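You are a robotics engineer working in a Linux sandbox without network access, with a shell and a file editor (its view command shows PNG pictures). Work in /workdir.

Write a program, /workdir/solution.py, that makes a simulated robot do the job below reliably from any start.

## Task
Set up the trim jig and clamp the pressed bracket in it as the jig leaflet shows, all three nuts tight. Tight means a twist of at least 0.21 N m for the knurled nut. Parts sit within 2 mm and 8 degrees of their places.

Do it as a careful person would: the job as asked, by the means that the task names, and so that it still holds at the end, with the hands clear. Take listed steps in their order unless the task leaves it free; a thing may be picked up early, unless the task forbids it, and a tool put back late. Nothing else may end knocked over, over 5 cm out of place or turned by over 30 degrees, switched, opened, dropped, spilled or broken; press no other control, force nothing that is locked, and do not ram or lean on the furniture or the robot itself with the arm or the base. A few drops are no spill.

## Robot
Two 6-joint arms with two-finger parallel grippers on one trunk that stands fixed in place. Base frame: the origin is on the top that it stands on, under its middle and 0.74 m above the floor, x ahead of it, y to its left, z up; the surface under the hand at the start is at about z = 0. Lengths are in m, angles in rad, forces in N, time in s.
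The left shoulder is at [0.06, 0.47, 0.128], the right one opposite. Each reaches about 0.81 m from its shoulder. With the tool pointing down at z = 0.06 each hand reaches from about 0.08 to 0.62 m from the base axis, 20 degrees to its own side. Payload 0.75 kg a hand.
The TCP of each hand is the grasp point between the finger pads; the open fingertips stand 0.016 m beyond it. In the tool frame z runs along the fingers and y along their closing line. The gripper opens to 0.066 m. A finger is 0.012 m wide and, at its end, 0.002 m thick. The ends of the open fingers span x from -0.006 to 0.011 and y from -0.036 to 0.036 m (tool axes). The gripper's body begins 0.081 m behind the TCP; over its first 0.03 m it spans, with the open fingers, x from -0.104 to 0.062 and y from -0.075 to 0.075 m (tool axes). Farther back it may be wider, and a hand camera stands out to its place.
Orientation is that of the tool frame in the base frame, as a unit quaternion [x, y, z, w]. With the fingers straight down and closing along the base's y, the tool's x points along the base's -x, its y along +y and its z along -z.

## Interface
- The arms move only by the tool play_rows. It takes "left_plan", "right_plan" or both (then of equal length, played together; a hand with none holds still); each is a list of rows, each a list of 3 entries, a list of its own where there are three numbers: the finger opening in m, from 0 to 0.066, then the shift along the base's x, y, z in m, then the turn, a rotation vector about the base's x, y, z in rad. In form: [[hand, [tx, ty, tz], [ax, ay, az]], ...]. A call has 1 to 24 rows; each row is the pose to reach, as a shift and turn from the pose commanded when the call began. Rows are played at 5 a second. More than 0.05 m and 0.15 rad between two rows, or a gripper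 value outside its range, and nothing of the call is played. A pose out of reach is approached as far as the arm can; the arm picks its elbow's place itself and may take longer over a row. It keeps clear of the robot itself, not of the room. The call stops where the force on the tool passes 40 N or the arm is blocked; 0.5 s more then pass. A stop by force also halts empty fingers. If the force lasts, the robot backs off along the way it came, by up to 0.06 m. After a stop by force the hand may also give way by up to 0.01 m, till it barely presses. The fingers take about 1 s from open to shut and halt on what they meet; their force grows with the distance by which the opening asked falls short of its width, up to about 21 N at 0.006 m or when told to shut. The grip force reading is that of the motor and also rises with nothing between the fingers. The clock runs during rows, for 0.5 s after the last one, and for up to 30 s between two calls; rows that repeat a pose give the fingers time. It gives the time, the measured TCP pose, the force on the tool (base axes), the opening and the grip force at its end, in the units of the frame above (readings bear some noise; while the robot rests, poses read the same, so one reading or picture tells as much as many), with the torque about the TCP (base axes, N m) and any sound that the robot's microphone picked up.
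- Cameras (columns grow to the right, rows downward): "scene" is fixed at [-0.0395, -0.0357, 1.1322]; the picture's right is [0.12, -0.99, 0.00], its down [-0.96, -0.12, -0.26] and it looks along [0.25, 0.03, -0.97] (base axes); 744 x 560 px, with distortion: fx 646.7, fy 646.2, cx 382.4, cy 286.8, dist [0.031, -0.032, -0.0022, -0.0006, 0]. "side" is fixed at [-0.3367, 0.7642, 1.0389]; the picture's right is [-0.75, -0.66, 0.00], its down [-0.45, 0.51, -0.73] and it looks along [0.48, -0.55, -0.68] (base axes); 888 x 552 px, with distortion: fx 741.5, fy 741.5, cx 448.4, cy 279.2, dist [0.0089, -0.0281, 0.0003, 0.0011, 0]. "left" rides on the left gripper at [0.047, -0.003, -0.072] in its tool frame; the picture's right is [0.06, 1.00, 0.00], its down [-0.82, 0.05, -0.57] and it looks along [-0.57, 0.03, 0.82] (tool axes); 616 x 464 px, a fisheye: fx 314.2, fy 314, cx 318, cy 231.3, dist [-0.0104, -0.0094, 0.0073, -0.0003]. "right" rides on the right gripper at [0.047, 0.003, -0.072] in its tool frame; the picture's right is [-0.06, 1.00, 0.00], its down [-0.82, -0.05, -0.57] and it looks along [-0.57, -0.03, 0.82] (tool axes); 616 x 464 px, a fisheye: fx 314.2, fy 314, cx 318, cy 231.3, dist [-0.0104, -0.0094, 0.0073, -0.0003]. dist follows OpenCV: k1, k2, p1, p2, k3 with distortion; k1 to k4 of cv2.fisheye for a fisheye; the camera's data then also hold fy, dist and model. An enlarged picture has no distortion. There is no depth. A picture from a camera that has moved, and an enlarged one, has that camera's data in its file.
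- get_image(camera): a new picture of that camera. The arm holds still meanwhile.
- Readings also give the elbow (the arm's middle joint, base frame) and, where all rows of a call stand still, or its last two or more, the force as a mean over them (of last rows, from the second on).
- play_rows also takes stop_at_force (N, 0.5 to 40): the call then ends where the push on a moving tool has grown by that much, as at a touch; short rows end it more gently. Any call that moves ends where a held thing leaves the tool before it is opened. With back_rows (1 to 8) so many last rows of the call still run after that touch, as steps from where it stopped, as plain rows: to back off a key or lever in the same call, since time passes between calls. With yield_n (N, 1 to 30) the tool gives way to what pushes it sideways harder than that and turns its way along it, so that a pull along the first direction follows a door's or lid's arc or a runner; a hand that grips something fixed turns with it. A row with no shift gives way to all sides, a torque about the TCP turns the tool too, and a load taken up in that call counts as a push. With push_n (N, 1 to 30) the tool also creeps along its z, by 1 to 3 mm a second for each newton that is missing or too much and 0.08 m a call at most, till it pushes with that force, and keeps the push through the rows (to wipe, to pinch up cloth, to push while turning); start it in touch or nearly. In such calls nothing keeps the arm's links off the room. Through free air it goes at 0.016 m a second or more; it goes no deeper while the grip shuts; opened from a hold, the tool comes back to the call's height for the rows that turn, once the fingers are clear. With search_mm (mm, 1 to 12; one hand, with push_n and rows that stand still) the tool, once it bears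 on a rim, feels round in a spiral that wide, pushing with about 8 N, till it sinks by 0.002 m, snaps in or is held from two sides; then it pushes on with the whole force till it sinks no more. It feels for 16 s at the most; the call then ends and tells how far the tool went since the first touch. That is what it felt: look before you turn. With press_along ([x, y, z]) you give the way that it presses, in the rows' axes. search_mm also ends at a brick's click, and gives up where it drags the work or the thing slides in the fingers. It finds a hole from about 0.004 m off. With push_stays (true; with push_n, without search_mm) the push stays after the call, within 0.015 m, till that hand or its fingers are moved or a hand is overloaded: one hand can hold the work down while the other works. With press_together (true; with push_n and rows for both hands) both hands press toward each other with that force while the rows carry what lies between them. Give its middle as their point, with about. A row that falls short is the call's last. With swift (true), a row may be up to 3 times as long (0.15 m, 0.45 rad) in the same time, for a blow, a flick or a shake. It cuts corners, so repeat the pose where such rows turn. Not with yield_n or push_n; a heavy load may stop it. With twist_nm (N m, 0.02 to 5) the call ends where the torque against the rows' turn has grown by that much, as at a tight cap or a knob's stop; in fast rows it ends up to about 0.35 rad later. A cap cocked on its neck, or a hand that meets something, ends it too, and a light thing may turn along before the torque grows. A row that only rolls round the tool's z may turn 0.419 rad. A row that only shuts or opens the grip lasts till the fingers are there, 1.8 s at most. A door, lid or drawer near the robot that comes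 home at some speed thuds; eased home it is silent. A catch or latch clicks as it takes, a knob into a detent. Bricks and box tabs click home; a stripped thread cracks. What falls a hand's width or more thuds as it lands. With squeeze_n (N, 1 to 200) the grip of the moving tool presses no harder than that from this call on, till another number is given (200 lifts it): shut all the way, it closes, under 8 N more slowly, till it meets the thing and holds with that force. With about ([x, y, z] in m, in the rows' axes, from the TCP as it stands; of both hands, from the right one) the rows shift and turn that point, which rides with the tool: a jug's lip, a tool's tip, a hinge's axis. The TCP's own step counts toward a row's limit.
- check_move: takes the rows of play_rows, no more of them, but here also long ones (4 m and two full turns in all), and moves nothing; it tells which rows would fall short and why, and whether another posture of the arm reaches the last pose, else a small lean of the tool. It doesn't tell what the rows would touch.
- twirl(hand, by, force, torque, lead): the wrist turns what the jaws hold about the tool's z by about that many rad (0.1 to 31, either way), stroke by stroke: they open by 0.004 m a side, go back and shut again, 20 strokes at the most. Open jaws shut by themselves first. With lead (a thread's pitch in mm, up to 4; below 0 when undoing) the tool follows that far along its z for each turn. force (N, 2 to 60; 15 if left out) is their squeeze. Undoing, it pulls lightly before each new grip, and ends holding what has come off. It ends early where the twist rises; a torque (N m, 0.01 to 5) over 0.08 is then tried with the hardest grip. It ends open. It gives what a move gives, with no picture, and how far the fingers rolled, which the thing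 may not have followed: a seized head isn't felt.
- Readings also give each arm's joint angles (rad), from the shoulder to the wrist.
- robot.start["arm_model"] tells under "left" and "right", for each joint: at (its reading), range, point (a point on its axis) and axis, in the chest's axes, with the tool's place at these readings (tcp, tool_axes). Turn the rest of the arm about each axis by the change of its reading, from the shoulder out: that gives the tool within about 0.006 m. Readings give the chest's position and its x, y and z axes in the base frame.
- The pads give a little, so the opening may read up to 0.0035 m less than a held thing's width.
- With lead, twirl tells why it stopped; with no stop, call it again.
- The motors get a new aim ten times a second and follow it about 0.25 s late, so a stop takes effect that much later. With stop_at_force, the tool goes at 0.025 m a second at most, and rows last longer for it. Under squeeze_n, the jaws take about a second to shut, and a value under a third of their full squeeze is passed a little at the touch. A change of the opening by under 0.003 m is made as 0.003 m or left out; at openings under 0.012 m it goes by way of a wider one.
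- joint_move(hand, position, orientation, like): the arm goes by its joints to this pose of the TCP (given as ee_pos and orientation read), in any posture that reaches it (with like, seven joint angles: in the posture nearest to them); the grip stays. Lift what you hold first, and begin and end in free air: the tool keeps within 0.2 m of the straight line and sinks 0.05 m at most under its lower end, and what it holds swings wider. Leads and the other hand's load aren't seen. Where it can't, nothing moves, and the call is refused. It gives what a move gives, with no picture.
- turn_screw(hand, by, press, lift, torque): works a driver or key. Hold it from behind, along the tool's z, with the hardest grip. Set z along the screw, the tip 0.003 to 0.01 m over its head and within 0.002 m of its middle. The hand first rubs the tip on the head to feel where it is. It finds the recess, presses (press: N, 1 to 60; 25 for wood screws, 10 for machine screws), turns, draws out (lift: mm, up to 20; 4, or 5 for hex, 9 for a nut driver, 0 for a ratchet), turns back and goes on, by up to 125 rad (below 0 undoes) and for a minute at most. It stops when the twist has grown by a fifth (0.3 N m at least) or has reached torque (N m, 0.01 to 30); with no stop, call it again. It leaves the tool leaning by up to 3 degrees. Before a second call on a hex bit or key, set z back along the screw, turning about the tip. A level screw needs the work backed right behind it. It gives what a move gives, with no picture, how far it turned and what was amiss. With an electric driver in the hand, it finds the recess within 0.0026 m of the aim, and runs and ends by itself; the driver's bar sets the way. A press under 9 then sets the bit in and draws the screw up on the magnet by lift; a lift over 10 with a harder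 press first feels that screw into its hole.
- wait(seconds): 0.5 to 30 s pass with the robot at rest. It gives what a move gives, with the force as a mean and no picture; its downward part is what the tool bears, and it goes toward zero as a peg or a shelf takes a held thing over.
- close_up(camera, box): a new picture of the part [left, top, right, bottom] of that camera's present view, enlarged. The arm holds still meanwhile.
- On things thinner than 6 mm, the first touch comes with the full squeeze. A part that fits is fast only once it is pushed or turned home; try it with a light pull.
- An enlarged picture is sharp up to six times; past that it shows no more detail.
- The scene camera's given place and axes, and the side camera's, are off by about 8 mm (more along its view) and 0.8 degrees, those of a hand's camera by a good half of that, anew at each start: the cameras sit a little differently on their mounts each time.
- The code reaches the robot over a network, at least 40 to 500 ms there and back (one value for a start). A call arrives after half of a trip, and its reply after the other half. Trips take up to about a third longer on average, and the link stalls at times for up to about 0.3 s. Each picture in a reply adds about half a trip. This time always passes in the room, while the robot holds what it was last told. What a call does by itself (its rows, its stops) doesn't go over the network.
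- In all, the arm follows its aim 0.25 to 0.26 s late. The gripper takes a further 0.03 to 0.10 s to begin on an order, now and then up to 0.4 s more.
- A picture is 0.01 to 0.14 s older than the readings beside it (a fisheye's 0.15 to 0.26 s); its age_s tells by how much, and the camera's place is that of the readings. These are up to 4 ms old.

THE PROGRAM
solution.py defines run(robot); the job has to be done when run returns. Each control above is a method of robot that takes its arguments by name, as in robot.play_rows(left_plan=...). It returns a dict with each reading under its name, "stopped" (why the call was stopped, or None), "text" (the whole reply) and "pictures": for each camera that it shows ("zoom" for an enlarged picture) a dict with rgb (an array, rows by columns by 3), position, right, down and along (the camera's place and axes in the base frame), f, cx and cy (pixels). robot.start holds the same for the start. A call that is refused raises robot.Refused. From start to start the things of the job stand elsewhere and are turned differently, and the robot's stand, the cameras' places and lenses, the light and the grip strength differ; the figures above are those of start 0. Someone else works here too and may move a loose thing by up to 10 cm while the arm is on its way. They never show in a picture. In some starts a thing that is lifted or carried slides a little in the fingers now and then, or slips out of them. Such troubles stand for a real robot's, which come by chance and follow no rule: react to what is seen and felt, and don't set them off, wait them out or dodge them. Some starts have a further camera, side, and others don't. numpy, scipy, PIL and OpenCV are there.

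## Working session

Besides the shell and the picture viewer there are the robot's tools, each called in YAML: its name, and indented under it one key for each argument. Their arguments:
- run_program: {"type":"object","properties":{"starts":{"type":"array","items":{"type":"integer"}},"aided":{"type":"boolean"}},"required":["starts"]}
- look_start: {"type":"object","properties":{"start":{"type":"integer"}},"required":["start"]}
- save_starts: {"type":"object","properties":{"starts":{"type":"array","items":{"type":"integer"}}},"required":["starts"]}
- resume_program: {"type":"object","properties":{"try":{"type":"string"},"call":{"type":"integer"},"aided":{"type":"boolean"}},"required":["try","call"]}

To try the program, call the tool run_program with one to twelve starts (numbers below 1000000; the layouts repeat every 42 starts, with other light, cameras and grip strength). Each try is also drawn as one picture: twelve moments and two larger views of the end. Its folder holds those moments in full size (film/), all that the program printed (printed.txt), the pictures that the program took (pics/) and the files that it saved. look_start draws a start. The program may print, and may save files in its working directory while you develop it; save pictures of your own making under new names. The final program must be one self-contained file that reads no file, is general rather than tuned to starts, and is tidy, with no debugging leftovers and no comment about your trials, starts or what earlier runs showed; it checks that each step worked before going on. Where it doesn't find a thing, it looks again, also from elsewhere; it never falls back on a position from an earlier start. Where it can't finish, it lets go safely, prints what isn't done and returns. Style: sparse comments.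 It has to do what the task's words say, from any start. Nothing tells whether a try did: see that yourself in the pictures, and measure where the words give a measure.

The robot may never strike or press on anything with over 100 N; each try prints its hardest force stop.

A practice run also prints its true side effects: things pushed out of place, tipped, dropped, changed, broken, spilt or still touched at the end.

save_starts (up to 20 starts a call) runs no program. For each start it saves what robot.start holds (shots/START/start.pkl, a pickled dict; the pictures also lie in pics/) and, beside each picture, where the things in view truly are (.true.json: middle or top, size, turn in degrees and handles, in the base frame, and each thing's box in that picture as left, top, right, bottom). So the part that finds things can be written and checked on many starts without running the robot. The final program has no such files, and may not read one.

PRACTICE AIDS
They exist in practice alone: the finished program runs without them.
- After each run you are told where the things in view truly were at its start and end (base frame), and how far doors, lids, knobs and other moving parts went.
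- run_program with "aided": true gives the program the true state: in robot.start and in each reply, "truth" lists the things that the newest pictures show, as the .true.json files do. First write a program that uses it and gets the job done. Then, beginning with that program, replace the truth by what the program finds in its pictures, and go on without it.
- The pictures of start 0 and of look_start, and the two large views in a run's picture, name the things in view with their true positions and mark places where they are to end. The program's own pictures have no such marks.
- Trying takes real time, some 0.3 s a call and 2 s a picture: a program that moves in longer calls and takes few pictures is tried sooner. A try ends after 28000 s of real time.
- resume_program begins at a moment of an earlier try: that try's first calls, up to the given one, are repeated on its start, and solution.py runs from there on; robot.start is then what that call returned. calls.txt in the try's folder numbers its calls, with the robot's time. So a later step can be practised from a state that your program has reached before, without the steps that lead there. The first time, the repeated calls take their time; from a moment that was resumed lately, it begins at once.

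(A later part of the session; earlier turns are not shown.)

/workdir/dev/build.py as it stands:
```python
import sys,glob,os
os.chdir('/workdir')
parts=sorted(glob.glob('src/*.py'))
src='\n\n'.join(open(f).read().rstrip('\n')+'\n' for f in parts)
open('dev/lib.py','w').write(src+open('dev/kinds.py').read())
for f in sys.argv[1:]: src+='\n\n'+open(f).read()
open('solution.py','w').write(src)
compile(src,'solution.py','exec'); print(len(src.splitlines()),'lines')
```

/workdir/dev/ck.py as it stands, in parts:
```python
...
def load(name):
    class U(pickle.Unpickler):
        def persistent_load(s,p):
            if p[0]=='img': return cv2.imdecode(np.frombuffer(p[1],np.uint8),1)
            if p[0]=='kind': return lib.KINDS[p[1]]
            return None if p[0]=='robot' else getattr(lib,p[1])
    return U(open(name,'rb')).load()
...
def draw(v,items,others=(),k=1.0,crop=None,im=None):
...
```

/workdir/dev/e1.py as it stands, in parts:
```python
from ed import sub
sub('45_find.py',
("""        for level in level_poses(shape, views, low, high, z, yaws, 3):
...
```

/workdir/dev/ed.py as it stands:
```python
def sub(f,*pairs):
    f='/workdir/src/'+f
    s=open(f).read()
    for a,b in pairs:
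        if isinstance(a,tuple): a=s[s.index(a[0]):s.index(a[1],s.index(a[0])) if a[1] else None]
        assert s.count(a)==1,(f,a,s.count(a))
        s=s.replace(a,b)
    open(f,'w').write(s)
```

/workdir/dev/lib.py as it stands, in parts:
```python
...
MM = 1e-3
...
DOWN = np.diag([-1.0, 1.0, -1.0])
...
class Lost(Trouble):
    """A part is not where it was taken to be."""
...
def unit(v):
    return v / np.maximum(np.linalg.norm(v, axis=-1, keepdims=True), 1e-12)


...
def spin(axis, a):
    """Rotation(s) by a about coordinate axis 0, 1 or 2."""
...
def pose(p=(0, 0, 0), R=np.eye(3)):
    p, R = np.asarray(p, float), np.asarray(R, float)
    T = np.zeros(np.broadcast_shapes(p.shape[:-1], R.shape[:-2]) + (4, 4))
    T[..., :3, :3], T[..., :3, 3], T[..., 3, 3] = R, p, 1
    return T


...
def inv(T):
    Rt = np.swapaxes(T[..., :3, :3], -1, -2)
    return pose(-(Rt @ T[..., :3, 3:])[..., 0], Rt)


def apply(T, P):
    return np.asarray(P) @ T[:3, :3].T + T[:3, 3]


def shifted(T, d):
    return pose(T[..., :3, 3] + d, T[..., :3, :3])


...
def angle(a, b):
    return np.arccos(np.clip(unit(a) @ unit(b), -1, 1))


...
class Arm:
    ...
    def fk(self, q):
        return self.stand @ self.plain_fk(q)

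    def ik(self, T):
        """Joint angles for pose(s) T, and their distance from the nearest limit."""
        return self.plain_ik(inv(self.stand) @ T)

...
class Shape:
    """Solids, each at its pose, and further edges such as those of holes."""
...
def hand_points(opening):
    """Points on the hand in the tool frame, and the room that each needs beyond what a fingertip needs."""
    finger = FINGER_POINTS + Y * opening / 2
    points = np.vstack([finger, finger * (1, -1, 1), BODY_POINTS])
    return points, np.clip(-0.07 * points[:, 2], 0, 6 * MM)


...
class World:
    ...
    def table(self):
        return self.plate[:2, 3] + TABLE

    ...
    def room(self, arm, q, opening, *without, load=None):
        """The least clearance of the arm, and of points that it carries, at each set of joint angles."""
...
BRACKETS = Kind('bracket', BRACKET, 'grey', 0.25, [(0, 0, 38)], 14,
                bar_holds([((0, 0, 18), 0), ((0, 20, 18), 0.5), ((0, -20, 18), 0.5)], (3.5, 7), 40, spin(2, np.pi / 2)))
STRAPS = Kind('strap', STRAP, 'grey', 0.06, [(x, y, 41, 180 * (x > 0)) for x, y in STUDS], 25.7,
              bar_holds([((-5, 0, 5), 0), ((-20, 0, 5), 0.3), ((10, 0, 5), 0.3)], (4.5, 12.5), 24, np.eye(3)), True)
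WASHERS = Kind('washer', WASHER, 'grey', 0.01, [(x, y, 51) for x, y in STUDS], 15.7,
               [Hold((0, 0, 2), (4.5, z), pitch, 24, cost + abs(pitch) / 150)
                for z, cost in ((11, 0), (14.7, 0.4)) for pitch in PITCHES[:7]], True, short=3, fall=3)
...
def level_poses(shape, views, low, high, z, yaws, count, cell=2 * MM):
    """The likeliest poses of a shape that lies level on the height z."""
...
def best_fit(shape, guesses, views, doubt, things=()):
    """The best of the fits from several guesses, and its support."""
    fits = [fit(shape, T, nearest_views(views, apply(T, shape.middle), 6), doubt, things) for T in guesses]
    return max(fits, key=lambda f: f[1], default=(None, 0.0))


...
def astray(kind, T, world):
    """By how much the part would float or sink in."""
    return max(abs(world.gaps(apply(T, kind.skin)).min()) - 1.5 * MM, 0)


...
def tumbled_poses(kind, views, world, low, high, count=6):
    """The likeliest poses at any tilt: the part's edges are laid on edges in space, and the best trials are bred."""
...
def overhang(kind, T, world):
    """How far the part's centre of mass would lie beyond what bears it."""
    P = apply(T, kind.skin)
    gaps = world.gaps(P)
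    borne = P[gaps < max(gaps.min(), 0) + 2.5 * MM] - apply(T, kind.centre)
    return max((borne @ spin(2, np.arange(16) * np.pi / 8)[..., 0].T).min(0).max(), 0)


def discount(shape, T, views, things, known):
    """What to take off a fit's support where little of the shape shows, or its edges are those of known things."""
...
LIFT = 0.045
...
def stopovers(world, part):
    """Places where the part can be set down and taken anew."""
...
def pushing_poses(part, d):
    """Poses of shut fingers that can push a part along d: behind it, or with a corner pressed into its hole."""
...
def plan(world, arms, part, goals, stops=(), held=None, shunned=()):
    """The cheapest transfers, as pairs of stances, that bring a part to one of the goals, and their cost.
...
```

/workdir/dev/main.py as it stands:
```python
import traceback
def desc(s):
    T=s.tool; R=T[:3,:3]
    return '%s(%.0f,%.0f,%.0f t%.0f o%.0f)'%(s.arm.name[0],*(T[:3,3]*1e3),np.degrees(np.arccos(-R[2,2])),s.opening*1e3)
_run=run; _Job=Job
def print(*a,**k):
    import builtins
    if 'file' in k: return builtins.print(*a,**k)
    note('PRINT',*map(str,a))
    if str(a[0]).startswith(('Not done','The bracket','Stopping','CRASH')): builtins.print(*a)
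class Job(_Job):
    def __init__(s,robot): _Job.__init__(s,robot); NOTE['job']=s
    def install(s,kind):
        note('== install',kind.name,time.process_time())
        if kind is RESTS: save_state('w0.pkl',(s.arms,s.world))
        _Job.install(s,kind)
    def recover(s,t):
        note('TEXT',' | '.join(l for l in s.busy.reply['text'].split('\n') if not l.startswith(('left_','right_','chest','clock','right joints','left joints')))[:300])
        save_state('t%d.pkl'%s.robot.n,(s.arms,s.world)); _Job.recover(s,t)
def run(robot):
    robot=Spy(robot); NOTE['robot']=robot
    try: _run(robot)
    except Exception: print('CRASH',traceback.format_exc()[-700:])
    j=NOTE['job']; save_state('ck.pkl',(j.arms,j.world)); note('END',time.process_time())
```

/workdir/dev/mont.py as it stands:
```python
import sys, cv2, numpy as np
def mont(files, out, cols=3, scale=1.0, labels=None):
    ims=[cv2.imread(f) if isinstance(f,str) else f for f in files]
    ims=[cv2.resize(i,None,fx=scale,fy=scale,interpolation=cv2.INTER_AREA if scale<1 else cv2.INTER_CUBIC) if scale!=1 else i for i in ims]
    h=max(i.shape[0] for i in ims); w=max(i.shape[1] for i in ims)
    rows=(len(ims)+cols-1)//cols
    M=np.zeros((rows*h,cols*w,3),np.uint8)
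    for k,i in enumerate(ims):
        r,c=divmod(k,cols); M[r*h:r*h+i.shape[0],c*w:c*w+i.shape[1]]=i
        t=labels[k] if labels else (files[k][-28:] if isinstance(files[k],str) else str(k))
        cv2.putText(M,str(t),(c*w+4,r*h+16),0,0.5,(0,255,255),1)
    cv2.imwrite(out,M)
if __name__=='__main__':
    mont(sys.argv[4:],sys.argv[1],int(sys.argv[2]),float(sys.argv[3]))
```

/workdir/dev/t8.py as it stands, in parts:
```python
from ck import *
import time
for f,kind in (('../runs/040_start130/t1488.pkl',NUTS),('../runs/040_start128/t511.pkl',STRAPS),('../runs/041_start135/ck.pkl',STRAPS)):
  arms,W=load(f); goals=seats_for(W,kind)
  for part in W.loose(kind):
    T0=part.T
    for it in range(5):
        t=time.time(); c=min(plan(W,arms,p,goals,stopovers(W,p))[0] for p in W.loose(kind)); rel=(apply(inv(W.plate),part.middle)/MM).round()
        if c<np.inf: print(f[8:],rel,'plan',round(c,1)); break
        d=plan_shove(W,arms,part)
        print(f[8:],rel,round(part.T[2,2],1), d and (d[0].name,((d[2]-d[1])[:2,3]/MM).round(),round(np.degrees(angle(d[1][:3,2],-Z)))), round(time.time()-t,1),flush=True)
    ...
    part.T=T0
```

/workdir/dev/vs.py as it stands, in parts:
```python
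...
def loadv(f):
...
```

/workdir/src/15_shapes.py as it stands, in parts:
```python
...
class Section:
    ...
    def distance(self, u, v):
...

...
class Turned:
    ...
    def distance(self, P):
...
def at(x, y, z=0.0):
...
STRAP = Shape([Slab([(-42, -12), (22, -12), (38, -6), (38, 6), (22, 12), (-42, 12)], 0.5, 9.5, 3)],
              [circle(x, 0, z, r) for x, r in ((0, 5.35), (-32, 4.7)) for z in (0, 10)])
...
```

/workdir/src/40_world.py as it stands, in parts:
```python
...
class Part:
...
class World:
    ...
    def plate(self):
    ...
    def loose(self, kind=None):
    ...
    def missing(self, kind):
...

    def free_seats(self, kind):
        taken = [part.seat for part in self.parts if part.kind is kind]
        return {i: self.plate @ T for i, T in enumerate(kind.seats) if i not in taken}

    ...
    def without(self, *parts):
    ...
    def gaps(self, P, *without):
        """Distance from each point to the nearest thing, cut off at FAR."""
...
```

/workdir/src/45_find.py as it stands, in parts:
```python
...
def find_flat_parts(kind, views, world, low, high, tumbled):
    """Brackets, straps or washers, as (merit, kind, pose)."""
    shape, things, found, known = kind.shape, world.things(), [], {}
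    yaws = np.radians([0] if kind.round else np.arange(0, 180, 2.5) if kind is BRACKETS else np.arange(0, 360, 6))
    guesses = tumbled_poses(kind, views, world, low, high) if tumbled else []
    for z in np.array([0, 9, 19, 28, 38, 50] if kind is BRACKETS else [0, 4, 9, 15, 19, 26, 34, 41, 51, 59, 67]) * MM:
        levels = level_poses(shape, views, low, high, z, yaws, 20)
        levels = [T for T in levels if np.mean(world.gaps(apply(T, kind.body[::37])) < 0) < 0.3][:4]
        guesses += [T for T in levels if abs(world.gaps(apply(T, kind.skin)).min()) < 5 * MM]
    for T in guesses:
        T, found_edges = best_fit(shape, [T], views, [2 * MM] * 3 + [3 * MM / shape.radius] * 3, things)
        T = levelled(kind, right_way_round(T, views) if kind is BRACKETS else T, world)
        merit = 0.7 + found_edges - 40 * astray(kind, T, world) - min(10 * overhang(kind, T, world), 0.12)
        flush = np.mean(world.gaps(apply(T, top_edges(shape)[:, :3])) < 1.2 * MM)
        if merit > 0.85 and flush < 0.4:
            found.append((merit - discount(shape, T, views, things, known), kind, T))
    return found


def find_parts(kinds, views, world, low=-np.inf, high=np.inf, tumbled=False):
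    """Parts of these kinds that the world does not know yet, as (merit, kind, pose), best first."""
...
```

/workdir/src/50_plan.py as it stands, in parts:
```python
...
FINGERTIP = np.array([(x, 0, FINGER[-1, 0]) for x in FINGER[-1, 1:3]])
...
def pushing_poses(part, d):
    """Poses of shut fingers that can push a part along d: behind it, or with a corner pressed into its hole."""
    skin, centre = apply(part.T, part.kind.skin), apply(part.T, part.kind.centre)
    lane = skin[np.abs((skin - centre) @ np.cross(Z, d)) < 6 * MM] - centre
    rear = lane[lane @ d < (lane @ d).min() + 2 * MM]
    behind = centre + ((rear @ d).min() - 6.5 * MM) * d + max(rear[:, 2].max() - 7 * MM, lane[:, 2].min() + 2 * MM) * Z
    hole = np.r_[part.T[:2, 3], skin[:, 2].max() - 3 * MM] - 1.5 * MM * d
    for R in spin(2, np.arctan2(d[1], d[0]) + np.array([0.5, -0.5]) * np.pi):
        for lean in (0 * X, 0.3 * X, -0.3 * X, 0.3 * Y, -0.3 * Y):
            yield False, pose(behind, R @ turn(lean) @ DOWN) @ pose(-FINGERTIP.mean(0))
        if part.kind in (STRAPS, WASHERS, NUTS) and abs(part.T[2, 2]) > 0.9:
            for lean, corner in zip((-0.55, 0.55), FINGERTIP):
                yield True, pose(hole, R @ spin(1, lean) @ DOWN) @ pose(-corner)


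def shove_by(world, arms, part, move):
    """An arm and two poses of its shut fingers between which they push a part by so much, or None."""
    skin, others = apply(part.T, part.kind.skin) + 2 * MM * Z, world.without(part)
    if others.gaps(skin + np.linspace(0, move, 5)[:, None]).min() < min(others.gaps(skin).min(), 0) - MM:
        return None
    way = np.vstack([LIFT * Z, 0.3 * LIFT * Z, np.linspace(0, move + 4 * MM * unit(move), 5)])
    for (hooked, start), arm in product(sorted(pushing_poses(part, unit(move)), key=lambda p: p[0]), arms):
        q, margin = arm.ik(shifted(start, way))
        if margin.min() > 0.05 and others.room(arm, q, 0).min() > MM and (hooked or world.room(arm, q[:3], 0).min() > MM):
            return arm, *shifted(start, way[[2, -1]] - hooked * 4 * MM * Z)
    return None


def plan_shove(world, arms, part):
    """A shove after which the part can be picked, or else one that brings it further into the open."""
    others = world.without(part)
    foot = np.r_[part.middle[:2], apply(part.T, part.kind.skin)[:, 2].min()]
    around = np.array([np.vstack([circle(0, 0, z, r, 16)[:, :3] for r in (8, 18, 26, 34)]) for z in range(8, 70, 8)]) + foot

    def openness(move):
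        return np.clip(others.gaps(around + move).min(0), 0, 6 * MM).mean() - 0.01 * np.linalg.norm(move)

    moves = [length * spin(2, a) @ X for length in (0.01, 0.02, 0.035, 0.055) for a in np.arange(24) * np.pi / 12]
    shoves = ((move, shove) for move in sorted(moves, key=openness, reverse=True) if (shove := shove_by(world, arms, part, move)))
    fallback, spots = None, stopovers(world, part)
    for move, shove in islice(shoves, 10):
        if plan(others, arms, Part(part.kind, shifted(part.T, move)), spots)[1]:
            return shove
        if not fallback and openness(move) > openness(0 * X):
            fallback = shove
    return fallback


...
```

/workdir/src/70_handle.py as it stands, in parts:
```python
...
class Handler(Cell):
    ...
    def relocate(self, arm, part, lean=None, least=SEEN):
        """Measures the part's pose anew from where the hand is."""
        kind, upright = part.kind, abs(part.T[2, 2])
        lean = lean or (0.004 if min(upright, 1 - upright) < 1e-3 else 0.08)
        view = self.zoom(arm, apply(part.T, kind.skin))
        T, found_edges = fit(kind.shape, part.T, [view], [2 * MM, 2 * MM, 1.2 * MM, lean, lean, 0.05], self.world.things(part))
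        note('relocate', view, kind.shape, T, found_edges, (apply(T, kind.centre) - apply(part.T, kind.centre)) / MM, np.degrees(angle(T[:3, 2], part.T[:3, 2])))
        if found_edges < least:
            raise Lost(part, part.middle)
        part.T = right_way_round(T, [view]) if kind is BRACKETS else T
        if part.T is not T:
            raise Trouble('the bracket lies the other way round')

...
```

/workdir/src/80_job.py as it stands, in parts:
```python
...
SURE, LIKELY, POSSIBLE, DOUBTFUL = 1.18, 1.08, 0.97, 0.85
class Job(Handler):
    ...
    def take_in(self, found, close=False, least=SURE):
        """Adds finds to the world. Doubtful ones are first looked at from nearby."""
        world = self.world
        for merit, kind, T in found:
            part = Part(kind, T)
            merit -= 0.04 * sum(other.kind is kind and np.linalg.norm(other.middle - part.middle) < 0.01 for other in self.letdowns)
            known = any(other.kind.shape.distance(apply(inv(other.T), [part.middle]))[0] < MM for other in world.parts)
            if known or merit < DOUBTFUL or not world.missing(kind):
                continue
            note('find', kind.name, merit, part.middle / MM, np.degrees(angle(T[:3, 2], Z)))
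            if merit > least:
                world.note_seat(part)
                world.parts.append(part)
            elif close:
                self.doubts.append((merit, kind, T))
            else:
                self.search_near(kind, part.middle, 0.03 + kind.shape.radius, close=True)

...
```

View /tmp/m.png

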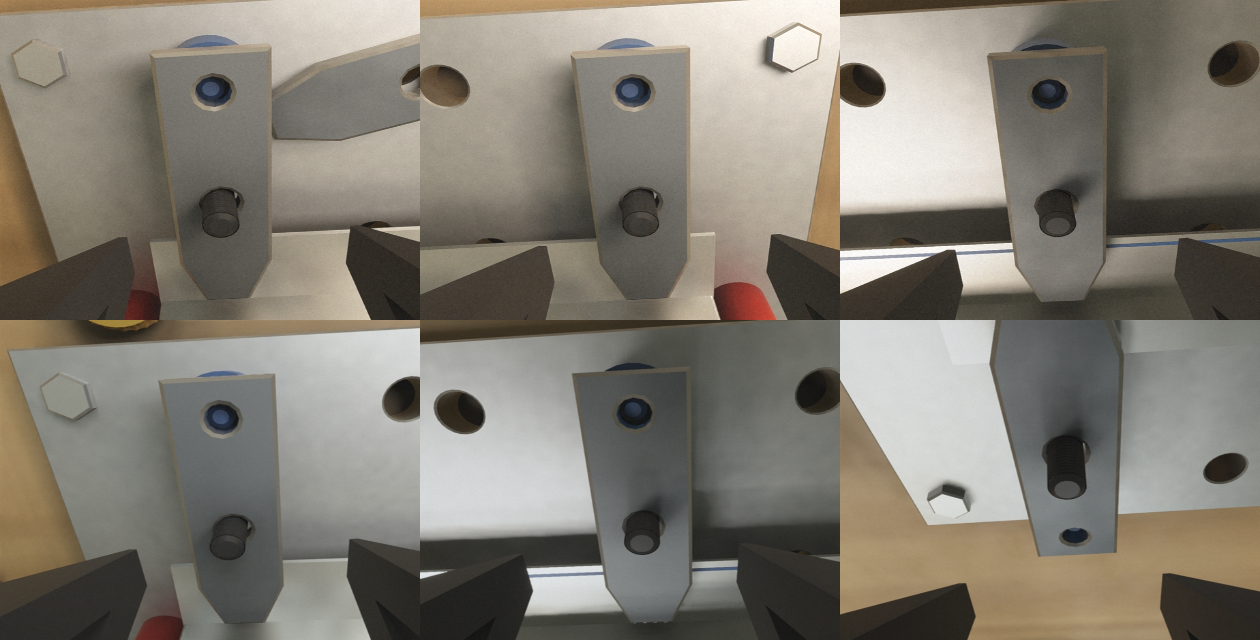

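```bash
cd /workdir/dev; cat > t12.py <<'E'
from vs import *
import time
for f in ('../runs/043_start158/v439.pkl','../runs/043_start158/v485.pkl','../runs/043_start158/v736.pkl','../runs/043_start158/v1025.pkl'):
    arms,W,kind,p,reach,views=loadv(f)
    low,high=np.maximum(p[:2]-reach,W.table[0]),np.minimum(p[:2]+reach,W.table[1])
    things=W.things()
    G=tumbled_poses(kind,views,W,low,high)
    print(f)
    def rep(tag,T):
        T,s=best_fit(kind.shape,[T],views,[2*MM]*3+[3*MM/kind.shape.radius]*3,things)
        print('  ',tag,round(s,2),(apply(T,kind.centre)/MM).round(1),np.degrees(angle(T[:3,2],Z)).round(),'astray',round(astray(kind,T,W)/MM,1),'over',round(overhang(kind,T,W)/MM,1),'disc',round(discount(kind.shape,T,views,things,{}),2))
    for T in G[:3]:
        print(' guess',(apply(T,kind.centre)/MM).round(1),np.degrees(angle(T[:3,2],Z)).round())
        rep('as is',T)
    t=time.time()
    side=Shape([(s,pose((0,0.005,0.012),spin(0,np.pi/2))@A) for s,A in kind.shape.solids])
    for z in (0,4,15,18):
        for T in level_poses(side,views,low,high,z*MM,np.radians(np.arange(0,360,6)),2): rep('side %d'%z,T@pose((0,0.005,0.012),spin(0,np.pi/2)))
    print(time.time()-t)
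E
python3 t12.py
```

```text
../runs/043_start158/v439.pkl
 guess [ 406.7 -400.5   20.6] 98.0
   as is 0.29 [ 407.8 -399.9   21.3] 100.0 astray 1.8 over 0.0 disc 0.0
 guess [ 406.2 -413.    33.4] 80.0
   as is 0.28 [ 405.7 -413.7   33.2] 88.0 astray 0.0 over 7.5 disc 0.03
 guess [ 411.  -412.1   19.1] 91.0
   as is 0.23 [ 409.7 -412.9   16.7] 95.0 astray 0.0 over 0.0 disc 0.0
   side 0 0.0 [ 343.4 -213.5   11.8] 90.0 astray 7.4 over 0.0 disc 148.6
   side 0 0.22 [ 272.1 -312.3   10.8] 92.0 astray 0.3 over 0.0 disc 0.08
   side 4 0.0 [ 345.4 -213.5   15.8] 90.0 astray 7.0 over 0.0 disc 148.6
   side 4 0.0 [ 344.8 -200.6   15.8] 90.0 astray 7.0 over 0.0 disc 148.6
   side 15 0.0 [ 355.4 -213.5   26.8] 90.0 astray 3.6 over 0.0 disc 148.6
   side 15 0.0 [ 354.8 -200.6   26.8] 90.0 astray 1.5 over 0.0 disc 148.6
   side 18 0.33 [ 356.4 -218.2   32.4] 93.0 astray 4.6 over 0.0 disc 0.49
   side 18 0.19 [ 357.  -211.2   31.5] 90.0 astray 4.5 over 0.0 disc 0.36
5.023794889450073
../runs/043_start158/v485.pkl
 guess [ 411.4 -404.6   20. ] 66.0
   as is 0.39 [ 410.9 -404.8   20.1] 66.0 astray 1.3 over 0.0 disc 0.0
 guess [ 405.9 -407.3   24. ] 64.0
   as is 0.41 [ 406.1 -407.8   25.4] 66.0 astray 1.6 over 0.0 disc 0.0
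 guess [ 406.5 -411.    31.6] 63.0
   as is 0.33 [ 407.4 -411.2   33. ] 66.0 astray 0.0 over 8.0 disc 0.0
   side 0 0.23 [ 441.2 -452.8   11.1] 94.0 astray 2.3 over 0.0 disc 0.08
   side 0 0.19 [ 450.8 -453.2   13.2] 98.0 astray 0.4 over 0.0 disc 0.03
   side 4 0.14 [ 450. -453.   17.] 94.0 astray 0.0 over 0.0 disc 0.01
   side 4 0.22 [ 411.2 -313.    16.1] 91.0 astray 0.0 over 3.3 disc 0.08
   side 15 0.23 [ 450.4 -452.8   25. ] 79.0 astray 2.2 over 5.9 disc 0.06
   side 15 0.46 [ 406.4 -403.7   27.3] 89.0 astray 0.0 over 0.0 disc 0.0
   side 18 0.22 [ 446.4 -452.5   32.2] 80.0 astray 4.5 over 2.1 disc 0.01
   side 18 0.26 [ 303.9 -312.    26.9] 89.0 astray 0.0 over 4.5 disc 0.16
7.488084316253662
../runs/043_start158/v736.pkl
 guess [ 406.9 -407.    23.5] 68.0
   as is 0.36 [ 406.2 -407.3   24. ] 68.0 astray 2.4 over 0.0 disc 0.0
 guess [ 408.3 -405.6   20.7] 66.0
   as is 0.38 [ 407.5 -405.4   20.3] 67.0 astray 0.4 over 0.0 disc 0.0
 guess [ 405.9 -405.5   19.7] 69.0
   as is 0.39 [ 405.5 -405.4   19.6] 68.0 astray 1.9 over 0.0 disc 0.0
   side 0 0.29 [ 448.2 -453.1   10.7] 93.0 astray 0.0 over 0.0 disc 0.05
   side 0 0.2 [ 410.7 -314.1   16. ] 91.0 astray 0.0 over 3.2 disc 0.1
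   side 4 0.28 [ 448.2 -453.    11.1] 93.0 astray 0.2 over 0.0 disc 0.05
   side 4 0.21 [ 413.2 -314.9   16.9] 90.0 astray 0.1 over 3.5 disc 0.13
   side 15 0.3 [ 441.5 -452.9   25.7] 87.0 astray 0.0 over 0.9 disc 0.05
   side 15 0.3 [ 440.  -435.9   26.7] 94.0 astray 0.0 over 0.0 disc 0.04
   side 18 0.33 [ 441.2 -455.9   26. ] 85.0 astray 0.0 over 1.2 disc 0.03
   side 18 0.29 [ 299.4 -312.    27.2] 88.0 astray 0.0 over 4.8 disc 0.16
6.5984251499176025
../runs/043_start158/v1025.pkl
 guess [ 408.  -405.9   21.6] 68.0
   as is 0.37 [ 407.6 -406.    21.6] 67.0 astray 0.9 over 0.0 disc 0.0
 guess [ 408.4 -406.    22.9] 67.0
   as is 0.37 [ 408.6 -406.6   23.2] 68.0 astray 1.1 over 0.0 disc 0.0
 guess [ 405.3 -406.2   21.1] 69.0
   as is 0.38 [ 405.4 -405.7   20.5] 68.0 astray 2.0 over 0.0 disc 0.0
   side 0 0.18 [ 448.  -453.2   11.9] 85.0 astray 0.3 over 0.0 disc 0.03
   side 0 0.22 [ 441.5 -453.    12.1] 94.0 astray 2.3 over 0.0 disc 0.08
   side 4 0.13 [ 449.4 -453.    16.1] 92.0 astray 0.0 over 0.0 disc 0.01
   side 4 0.21 [ 414.4 -313.2   15.7] 91.0 astray 0.0 over 3.5 disc 0.08
   side 15 0.22 [ 444.1 -452.5   25.6] 89.0 astray 0.0 over 4.6 disc 0.02
   side 15 0.35 [ 410.2 -403.1   26.7] 89.0 astray 0.0 over 0.0 disc 0.0
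   side 18 0.19 [ 447.5 -452.4   30. ] 81.0 astray 1.6 over 5.4 disc 0.01
   side 18 0.1 [ 417.8 -443.6   30.9] 89.0 astray 7.6 over 4.6 disc 0.01
7.844223976135254
```

```bash
cd /workdir/dev; cat ../src/25_fit.py | sed -n 12,104p; cat > t13.py <<'E'
from vs import *
rows=[]
for f in ('../runs/043_start158/v485.pkl','../runs/043_start158/v1025.pkl'):
    arms,W,kind,p,reach,views=loadv(f)
    things=W.things()
    S=pose((0,0.005,0.012),spin(0,np.pi/2))
    side=Shape([(s,S@A) for s,A in kind.shape.solids])
    T=level_poses(side,views,np.array([0.37,-0.44]),np.array([0.45,-0.36]),15*MM,np.radians(np.arange(0,360,6)),2)[0]@S
    T,s=best_fit(kind.shape,[T],views,[2*MM]*3+[3*MM/kind.shape.radius]*3,things); print(s,T[:3,3]/MM,T[:3,0],len(views))
    rows.append(np.hstack([draw(v,[(kind.shape,T)],things,1.6,(T[:3,3],150)) for v in views[:4]]))
cv2.imwrite('/tmp/m.png',np.vstack(rows))
E
python3 t13.py
```

```text
            & (P[..., 2] < FINGER[-1, 0] + margin))


def visible(view, P, things):
    """Whether the view sees the points past its own fingers and past the things (shape, pose)."""
    way = unit(view.eye - P)
    seen = view.inside(view.project(P), 4)
    if view.arm:
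        out = np.minimum(np.arange(0.02, 0.125, 0.003), np.linalg.norm(view.eye - P, axis=1)[:, None])
        seen &= ~in_fingers(apply(inv(view.tool), view.eye - out[..., None] * way[:, None]), view.width, 1.5 * MM).any(1)
    steps = np.r_[0.7, 1.4, 2.2, 3.2, 4.5, np.arange(6, 30, 2.0), np.arange(30, 110, 4.0)] * MM
    for shape, T in things:
        d = apply(T, shape.middle) - P
        near = seen & (np.linalg.norm(np.cross(d, way), axis=1) < shape.radius) & ((d * way).sum(1) > -shape.radius)
        if near.any():
            rays = P[near, None] + steps[:, None] * way[near, None]
            seen[near] = shape.distance(apply(inv(T), rays), 0.0).min(1) > -0.12 * MM
    return seen


class Probes:
    """Short lines across a shape's edges in one view, with the edge strength found along each."""

    def __init__(self, view, shape, T, reach, others=()):
        edges = shape.edges(apply(inv(T), view.eye))
        world = moved(T, edges)
        along = view.project(world[:, :3] + 0.5 * MM * world[:, 3:]) - view.project(world[:, :3])
        self.scale = view.f[0] / np.linalg.norm(world[:, :3] - view.eye, axis=1)
        keep = np.linalg.norm(along, axis=1) > 0.12 * MM * self.scale
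        keep[keep] = visible(view, world[keep, :3], [(shape, T), *others])
        self.view, self.points, self.scale = view, edges[keep, :3], self.scale[keep]
        self.count = len(self.points)
        if not self.count:
            return
        along = unit(along[keep])
        self.uv, self.normal = view.project(world[keep, :3]), along[:, ::-1] * (1, -1)
        n = int(np.clip(reach * np.median(self.scale), 4, 60))
        self.offsets = np.arange(-n, n + 1.0)
        lines = self.uv[:, None] + np.arange(-n - 1, n + 2)[:, None] * self.normal[:, None]
        length = np.clip(0.3 * MM * self.scale, 0.7, 3)[:, None, None]
        colour = sum(sample(view.smooth(), lines + k * length * along[:, None]) for k in (-1, 0, 1)) / 3
        step = np.linalg.norm(colour[:, 2:] - colour[:, :-2], axis=2) * view.inside(lines[:, 1:-1])
        ridge = np.maximum(step - grey_opening(step, (1, 9)) - view.grain(), 0)
        crest = step / np.maximum(grey_dilation(step, (1, 5)), 1e-6)
        self.strength = ridge / (ridge + 3 * view.grain()) * crest ** 4

    def across(self, T):
        return ((self.view.project(apply(T, self.points)) - self.uv) * self.normal).sum(1)

    def pull(self, T, blur):
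        """Where the edges lie near the present ones, how sure that is, and the blur in pixels."""
        sigma = np.maximum(blur * self.scale, 0.8)
        gap = self.offsets - self.across(T)[:, None]
        chance = self.strength * np.exp(-0.5 * (gap / sigma[:, None]) ** 2)
        total = chance.sum(1)
        return (chance * gap).sum(1) / np.maximum(total, 1e-9), total / (total + 0.5), sigma

    def support(self, T):
        gap = np.abs(self.offsets - self.across(T)[:, None])
        return (self.strength * (gap < np.maximum(0.25 * MM * self.scale, 1.0)[:, None])).max(1)


def fit(shape, T, views, doubt, others=(), axes=np.eye(3), blur=None):
    """Refines a pose to the edges in the views, and tells the share of edges that it then finds.

    doubt holds the spread of the given pose: shifts along the axes and turns about them."""
    doubt = np.array(doubt, float)
    middle = apply(T, shape.middle)
    blur = blur or max(doubt[:3].max(), 0.5 * MM)

    def posed(x):
        return pose(middle + axes @ x[:3], turn(axes @ x[3:])) @ pose(-middle) @ T

    x = np.zeros(6)
    for last in (False, False, False, True):
        probes = [p for p in (Probes(view, shape, posed(x), 2.5 * blur, others) for view in views) if p.count]
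        if not probes:
            return T, 0.0
        slopes = [np.stack([p.across(posed(x + d)) for d in np.eye(6) * 1e-5], 1) / 1e-5 for p in probes]
        for _ in range(4):
            H, g = np.diag(doubt ** -2.0), -x / doubt ** 2
            for p, J in zip(probes, slopes):
                gap, sure, sigma = p.pull(posed(x), blur)
                weight = sure / sigma ** 2 / 4
                H, g = H + J.T @ (J * weight[:, None]), g + J.T @ (gap * weight)
            x = x + 1.3 * np.linalg.solve(H, g)
            blur = 0.15 * MM if last else max(blur * 0.8, 0.15 * MM)
    return posed(x), np.concatenate([p.support(posed(x)) for p in probes]).mean()


def support(shape, T, views, others=()):
    probes = [p for p in (Probes(view, shape, T, MM, others) for view in views) if p.count]
    return np.concatenate([p.support(T) for p in probes]).mean() if probes else 0.0
0.4622796 [ 409.24 -398.54   27.34] [ 0.99  0.13 -0.03] 4
0.45670894 [ 409.35 -398.45   27.2 ] [ 0.99  0.14 -0.03] 4
```

View /tmp/m.png

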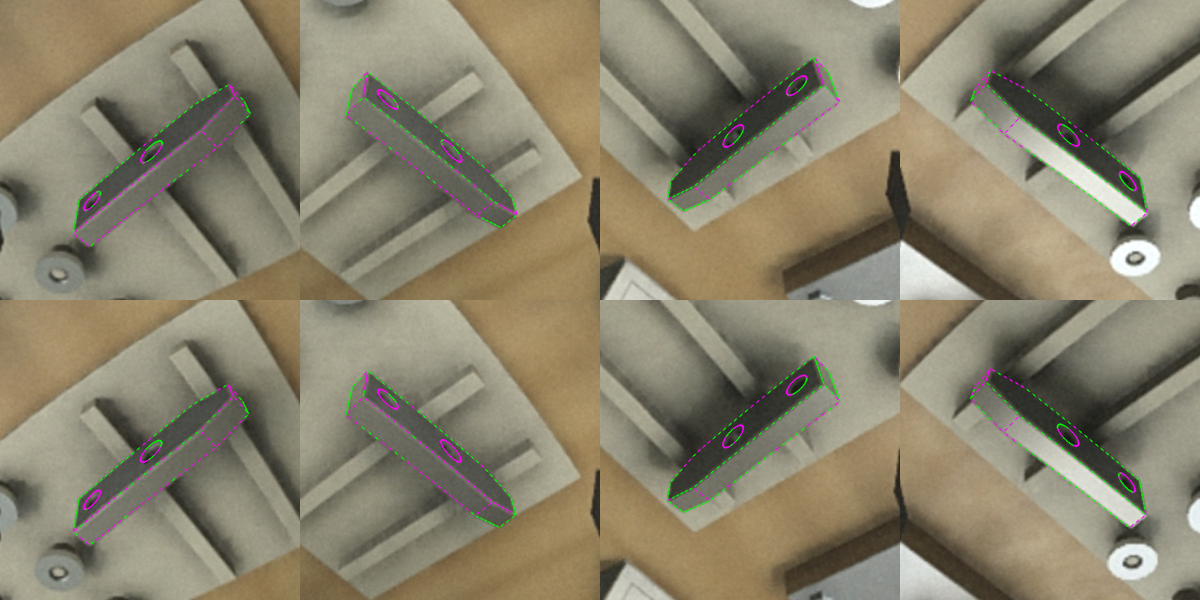

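```bash
cd /workdir/dev; cat > e_tmp.py <<'E'
from ed import sub
sub('15_shapes.py',
("HAT = [", "ON_EDGE = pose((0, 5 * MM, 12 * MM), spin(0, np.pi / 2))\nSTRAP_ON_EDGE = Shape([(STRAP.solids[0][0], ON_EDGE)])\nHAT = ["))
sub('45_find.py',
("""    for z in np.array([0, 9, 19, 28, 38, 50] if kind is BRACKETS else [0, 4, 9, 15, 19, 26, 34, 41, 51, 59, 67]) * MM:
        levels = level_poses(shape, views, low, high, z, yaws, 20)
""","""    heights = np.array([0, 9, 19, 28, 38, 50] if kind is BRACKETS else [0, 4, 9, 15, 19, 26, 34, 41, 51, 59, 67]) * MM
    postures = [(shape, pose(), z) for z in heights]
    if tumbled and kind is STRAPS:
        postures += [(STRAP_ON_EDGE, ON_EDGE, z * MM) for z in (0, 4, 15, 18, 41)]
    for posed, posture, z in postures:
        levels = [T @ posture for T in level_poses(posed, views, low, high, z, yaws, 20)]
"""))
sub('50_plan.py',
("""            for lean, corner in zip((-0.55, 0.55), FINGERTIP):
                yield True, pose(hole, R @ spin(1, lean) @ DOWN) @ pose(-corner)
""","""            for side, (lean, corner) in product((0, 0.35, -0.35), zip((-0.55, 0.55), FINGERTIP)):
                yield True, pose(hole, R @ spin(0, side) @ spin(1, lean) @ DOWN) @ pose(-corner)
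"""),
('''    """A shove after which the part can be picked, or else one that brings it further into the open."""
    others = world.without(part)
''','''    """A shove after which the part can be picked, or else one that topples it or brings it further into the open."""
    others = world.without(part)
    face = part.T[:3, 2] * (part.kind in (STRAPS, WASHERS) and abs(part.T[2, 2]) < 0.5)
'''),
("""    def openness(move):
        return np.clip(others.gaps(around + move).min(0), 0, 6 * MM).mean() - 0.01 * np.linalg.norm(move)
""","""    def worth(move):
        openness = np.clip(others.gaps(around + move).min(0), 0, 6 * MM).mean()
        return openness + 0.1 * min(abs(move @ face), 0.02) - 0.01 * np.linalg.norm(move)
"""),
("key=openness","key=worth"),
("openness(move) > openness(0 * X)","worth(move) > worth(0 * X)"))
sub('80_job.py',
("""            known = any(other.kind.shape.distance(apply(inv(other.T), [part.middle]))[0] < MM for other in world.parts)
            if known or merit < DOUBTFUL or not world.missing(kind):
""","""            if world.knows(part) or merit < DOUBTFUL or not world.missing(kind):
"""))
sub('40_world.py',
("""    def free_seats(self, kind):""","""    def knows(self, part):
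        \"\"\"Whether the part lies within a known one, or is a known one seen a little off.\"\"\"
        return any(other.kind.shape.distance(apply(inv(other.T), [part.middle]))[0] < MM
                   or (other.kind is part.kind and np.linalg.norm(other.middle - part.middle) < 9 * MM)
                   for other in self.parts if other is not part)

    def free_seats(self, kind):"""))
sub('70_handle.py',
("        if found_edges < least:\n            raise Lost(part, part.middle)\n        part.T = right",
 "        if found_edges < least or self.world.without(part).knows(Part(kind, T)):\n            raise Lost(part, part.middle)\n        part.T = right"))
E
python3 e_tmp.py; sed -i 's/                   for other in self.parts if other is not part)/                   for other in self.parts)/' ../src/40_world.py; grep -n "for other in self.parts" ../src/40_world.py; cd ..; python3 dev/build.py dev/devlog.py dev/main.py dev/stress3.py; cd dev; cat > t14.py <<'E'
from vs import *
import time
arms,W=load('../runs/043_start164/t566.pkl')
def tryshove(arms,W,part):
    t=time.time(); d=plan_shove(W,arms,part)
    print((apply(inv(W.plate),part.middle)/MM).round(),d and (d[0].name,((d[2]-d[1])[:2,3]/MM).round(),round(np.degrees(angle(d[1][:3,2],-Z)))), round(time.time()-t,1),flush=True)
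for p in W.loose(WASHERS): W.parts.remove(p)
for xy in ((-51.6,42.5),(-48,0),(-44,20),(-40,-30),(50,40),(46,60)):
    part=Part(WASHERS,W.plate@at(*xy,18)); W.parts.append(part); tryshove(arms,W,part); W.parts.remove(part)
for f in ('v439','v485','v736','v1025'):
    arms,W,kind,p,reach,views=loadv('../runs/043_start158/%s.pkl'%f); t=time.time()
    found=find_parts([kind],views,W,p[:2]-reach,p[:2]+reach,True)
    print(f,round(time.time()-t),[(round(m,2),(apply(T,kind.centre)/MM).round().tolist(),round(np.degrees(angle(T[:3,2],Z)))) for m,k,T in found[:2]])
    part=Part(kind,found[0][2]); W.parts.append(part); tryshove(arms,W,part)
E
python3 t14.py
```

```text
71:                   for other in self.parts)
91:        world.parts = [other for other in self.parts if other not in parts]
2425 lines
[-52.  42.  20.] None 17.1
[-48.  -0.  20.] None 11.6
[-44.  20.  20.] None 8.3
[-40. -30.  20.] None 6.3
[50. 40. 20.] None 12.6
[46. 60. 20.] None 10.2
v439 15 [(np.float64(1.03), [406.0, -400.0, 26.0], 64), (np.float32(0.93), [410.0, -413.0, 17.0], 95)]
[  77. -241.   26.] ('right', array([ 0., 39.]), 0) 0.5
v485 17 [(np.float32(1.15), [406.0, -404.0, 27.0], 89), (np.float64(1.05), [406.0, -408.0, 25.0], 66)]
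[  78. -245.   27.] ('right', array([-6., 23.]), 17) 0.3
v736 17 [(np.float32(1.13), [406.0, -404.0, 27.0], 89), (np.float64(1.06), [408.0, -405.0, 20.0], 67)]
[  78. -245.   27.] ('right', array([-6., 23.]), 17) 0.3
v1025 18 [(np.float32(1.05), [410.0, -403.0, 27.0], 89), (np.float64(1.04), [408.0, -406.0, 22.0], 67)]
[  82. -245.   27.] ('right', array([-6., 23.]), 17) 0.4
```

```bash
cd /workdir/dev; cat > e_tmp.py <<'E'
from ed import sub
sub('50_plan.py',
("behind it, or with a corner pressed into its hole.","behind it, or with a corner pressed on its hole or rim."),
("""    hole = np.r_[part.T[:2, 3], skin[:, 2].max() - 3 * MM] - 1.5 * MM * d
""","""    hole = np.r_[part.T[:2, 3], skin[:, 2].max() - 3 * MM]
    spots = [hole - 1.5 * MM * d] + [hole + 9 * MM * d + 2 * MM * Z] * (part.kind is WASHERS)
"""),
("""            for side, (lean, corner) in product((0, 0.35, -0.35), zip((-0.55, 0.55), FINGERTIP)):
                yield True, pose(hole, R @""","""            for spot, side, (lean, corner) in product(spots, (0, 0.45, -0.45), zip((-0.55, 0.55), FINGERTIP)):
                yield True, pose(spot, R @"""),
("        q, margin = arm.ik(shifted(start, way))\n","        q, margin = arm.ik(shifted(start, way + 1.2 * MM * Z))\n"))
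E
python3 e_tmp.py; cd ..; python3 dev/build.py dev/devlog.py dev/main.py dev/stress3.py; cd dev; sed -i "s/^for f in ('v439'.*/for f in ():/; s/round(np.degrees(angle(d\[1\]\[:3,2\],-Z))))/round(np.degrees(angle(d[1][:3,2],-Z))),(apply(inv(W.plate),apply(d[1],FINGERTIP))\/MM).round(1).tolist())/" t14.py; python3 t14.py
```

```text
2426 lines
[-52.  42.  20.] None 21.0
[-48.  -0.  20.] None 15.6
[-44.  20.  20.] None 11.7
[-40. -30.  20.] None 10.8
[50. 40. 20.] None 15.5
[46. 60. 20.] None 11.2
```

```bash
cd /workdir/dev; cat > t11.py <<'E'
from ck import *
import time,sys
arms,W=load('../runs/043_start164/t566.pkl')
for p in W.loose(WASHERS): W.parts.remove(p)
part=Part(WASHERS,W.plate@at(-51.6,42.5,18)); W.parts.append(part)
others=W.without(part)
for a in (180,):
    move=0.02*spin(2,np.radians(a))@X
    way=np.vstack([LIFT*Z,0.3*LIFT*Z,np.linspace(0,move+4*MM*unit(move),5)])
    for (hooked,start) in pushing_poses(part,unit(move)):
      if hooked:
        arm=arms[1]
        q,m=arm.ik(shifted(start,way+1.2*MM*Z))
        P,need=hand_points(0); T=arm.fk(q); Pw=P@np.swapaxes(T[:,:3,:3],1,2)+T[:,None,:3,3]
        g=others.gaps(Pw)-need; i,j=np.unravel_index(g.argmin(),g.shape)
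        print(start[:3,2].round(2),m.min().round(2),(others.room(arm,q,0)/MM).round(1),i,(P[j]/MM).round(),(apply(inv(W.plate),Pw[i,j])/MM).round())
for mv in (10,20,35):
    p=Part(WASHERS,W.plate@at(-51.6-mv,42.5,18)); print(mv,plan(others,arms,p,stopovers(W,part))[0])
E
python3 t11.py
```

```text
[-0.   -0.52 -0.85] 0.17 [19.3 -2.4 -4.4 -4.4 -4.4 -4.4 -4.4] 5 [ 26.   5. -39.] [-63.  94.  53.]
[ 0.    0.52 -0.85] 0.26 [19.3 -1.5 -4.6 -3.4 -4.3 -4.  -3.7] 2 [-80. -13. -93.] [-62. -91.  66.]
[ 0.37 -0.52 -0.77] -0.21 [19.1 -2.6 -6.8 -6.8 -6.1 -6.1 -6.1] 3 [ 30. -28. -50.] [-99. 102.  45.]
[ 0.37  0.52 -0.77] -0.18 [19.2 -1.1 -7.8 -7.8 -7.8 -7.6 -7.6] 2 [-95. -26. -93.] [ -89. -104.   43.]
[-0.37 -0.52 -0.77] -0.02 [ 10.8 -12.4 -17.2 -13.6 -10.7 -10.6 -12.2] 2 [ 11.  28. -50.] [-3. 87. 53.]
[-0.37  0.52 -0.77] 0.74 [  6.3 -15.8 -18.3 -16.  -18.8 -18.8 -16.7] 5 [-36.  45. -78.] [ -3. -45.  51.]
[-0.   -0.52 -0.85] 0.15 [24.6 -0.6 -3.5 -3.4 -2.8 -2.8 -3.4] 2 [ 26.  -5. -39.] [-66.  94.  55.]
[ 0.    0.52 -0.85] 0.24 [24.6  3.5 -2.7 -3.2 -1.9 -3.4 -1.3] 5 [-80.  13. -93.] [-65. -91.  68.]
[ 0.37 -0.52 -0.77] -0.21 [25.  -1.7 -6.4 -6.4 -6.4 -4.7 -3.5] 3 [ 26. -12. -39.] [-92.  93.  47.]
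[ 0.37  0.52 -0.77] -0.16 [25.   2.3 -9.8 -6.2 -5.6 -5.6 -1.2] 2 [-95. -26. -93.] [-100. -104.   45.]
[-0.37 -0.52 -0.77] 0.0 [ 16.7  -6.1 -10.8 -10.4 -11.9 -11.1 -13.6] 6 [ 36.  60. -93.] [  1. 130.  63.]
[-0.37  0.52 -0.77] 0.72 [ 10.7  -7.4 -19.3 -19.3 -17.7 -19.  -19. ] 3 [-36.  45. -78.] [ -1. -45.  53.]
[ 0.    0.52 -0.85] 0.27 [19.3 -1.2 -2.8 -2.8 -2.8 -2.8 -2.8] 2 [10.  0. 16.] [-50.  34.  15.]
[-0.   -0.52 -0.85] 0.27 [17.8 -3.4 -5.2 -6.9 -6.9 -4.5 -6.9] 4 [-36. -60. -78.] [ -3. 131.  77.]
[-0.37  0.52 -0.77] 0.75 [ 10.5 -12.4 -18.1 -15.  -16.8 -16.8 -16.8] 2 [ 31. -28. -62.] [ -3. -24.  53.]
[-0.37 -0.52 -0.77] -0.03 [  8.3 -12.3 -16.3 -15.3 -12.2 -11.3 -13.8] 2 [ -7. -28. -50.] [-5. 92. 51.]
[ 0.37  0.52 -0.77] -0.17 [19.2  0.1 -3.2 -3.2 -3.2 -3.2 -3.2] 6 [10.  2. 16.] [-74.  34.  15.]
[ 0.37 -0.52 -0.77] 0.45 [13.1 -6.1 -7.5 -7.5 -7.4 -7.1 -6.9] 2 [-16.  28. -50.] [-94.  99.  46.]
[ 0.    0.52 -0.85] 0.25 [24.6  6.6 -0.8 -0.8 -0.8 -0.8 -0.8] 6 [10. -2. 16.] [-82.  34.  17.]
[-0.   -0.52 -0.85] 0.28 [19.3 -2.9 -6.1 -6.1 -6.1 -6.1 -6.1] 5 [-19.   4. -29.] [-83.  90.  46.]
[-0.37  0.52 -0.77] 0.73 [ 16.6  -6.1 -14.8 -14.8 -16.3 -18.8 -18.8] 6 [ 36. -60. -78.] [ -3. -37.  51.]
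[-0.37 -0.52 -0.77] -0.01 [ 13.1 -10.2 -11.  -12.4 -12.1 -13.  -12.3] 5 [-36. -60. -78.] [ -1. 131.  47.]
[ 0.37  0.52 -0.77] -0.15 [25.  10.6 -1.2 -1.2 -1.2 -1.2 -1.2] 4 [10.  2. 16.] [-72.  34.  17.]
[ 0.37 -0.52 -0.77] 0.44 [17.9 -4.9 -6.3 -7.3 -6.3 -6.3 -6.1] 3 [-19.  21. -29.] [-96.  90.  34.]
10 4.3941234567900285
20 4.394123456790015
35 4.394123456790007
```

```bash
cd /workdir/dev; cat > e_tmp.py <<'E'
from ed import sub
sub('50_plan.py',
("""            for spot, side, (lean, corner) in product(spots, (0, 0.45, -0.45), zip((-0.55, 0.55), FINGERTIP)):
                yield True, pose(spot, R @ spin(0, side) @ spin(1, lean) @ DOWN) @ pose(-corner)
""","""            for spot, side, lean in product(spots, (0, 0.4, -0.4), (0.5, -0.5, 0.25, -0.25)):
                yield True, pose(spot, R @ spin(0, side) @ spin(1, lean) @ DOWN) @ pose(-FINGERTIP[int(lean < 0)])
"""))
E
python3 e_tmp.py; cd ..; python3 dev/build.py dev/devlog.py dev/main.py dev/stress3.py; cd dev; python3 t14.py; python3 t8.py
```

```text
2426 lines
[-52.  42.  20.] ('left', array([-39.,   0.]), 27, [[-51.0, 33.3, 17.2], [-50.1, 42.5, 15.0]]) 1.7
[-48.  -0.  20.] ('left', array([-39.,   0.]), 36, [[-58.7, -8.4, 21.2], [-57.0, -0.1, 17.0]]) 1.5
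[-44.  20.  20.] ('left', array([-39.,   0.]), 36, [[-54.7, 11.6, 21.2], [-53.0, 19.9, 17.0]]) 1.6
[-40. -30.  20.] ('right', array([-59.,   0.]), 27, [[-49.0, -30.1, 17.0], [-49.9, -39.3, 19.2]]) 1.8
[50. 40. 20.] ('right', array([38., 10.]), 14, [[56.2, 51.3, 19.4], [58.7, 42.4, 17.0]]) 1.5
[46. 60. 20.] ('right', array([39.,  0.]), 36, [[56.7, 68.4, 21.2], [55.0, 60.1, 17.0]]) 1.5
040_start130/t1488.pkl [ 63. -26.  28.] 1.0 ('right', array([ 28., -28.]), 29) 3.1
040_start130/t1488.pkl [ 88. -51.  28.] plan 1.1
040_start128/t511.pkl [-34. -54.  47.] 1.0 ('right', array([-28.,  28.]), 29) 4.7
040_start128/t511.pkl [-59. -29.  47.] plan 1.4
041_start135/ck.pkl [  53. -248.   20.] 1.0 ('right', array([-10., -38.]), 29) 2.2
041_start135/ck.pkl [  44. -282.   20.] plan 1.6
041_start135/ck.pkl [  48. -202.   20.] 1.0 ('right', array([-20.,  34.]), 29) 2.3
041_start135/ck.pkl [  31. -172.   20.] plan 2.0
041_start135/ck.pkl [  35. -226.   25.] 0.8 ('right', array([-59.,   0.]), 0) 2.3
041_start135/ck.pkl [ -20. -226.   25.] plan 1.0
```

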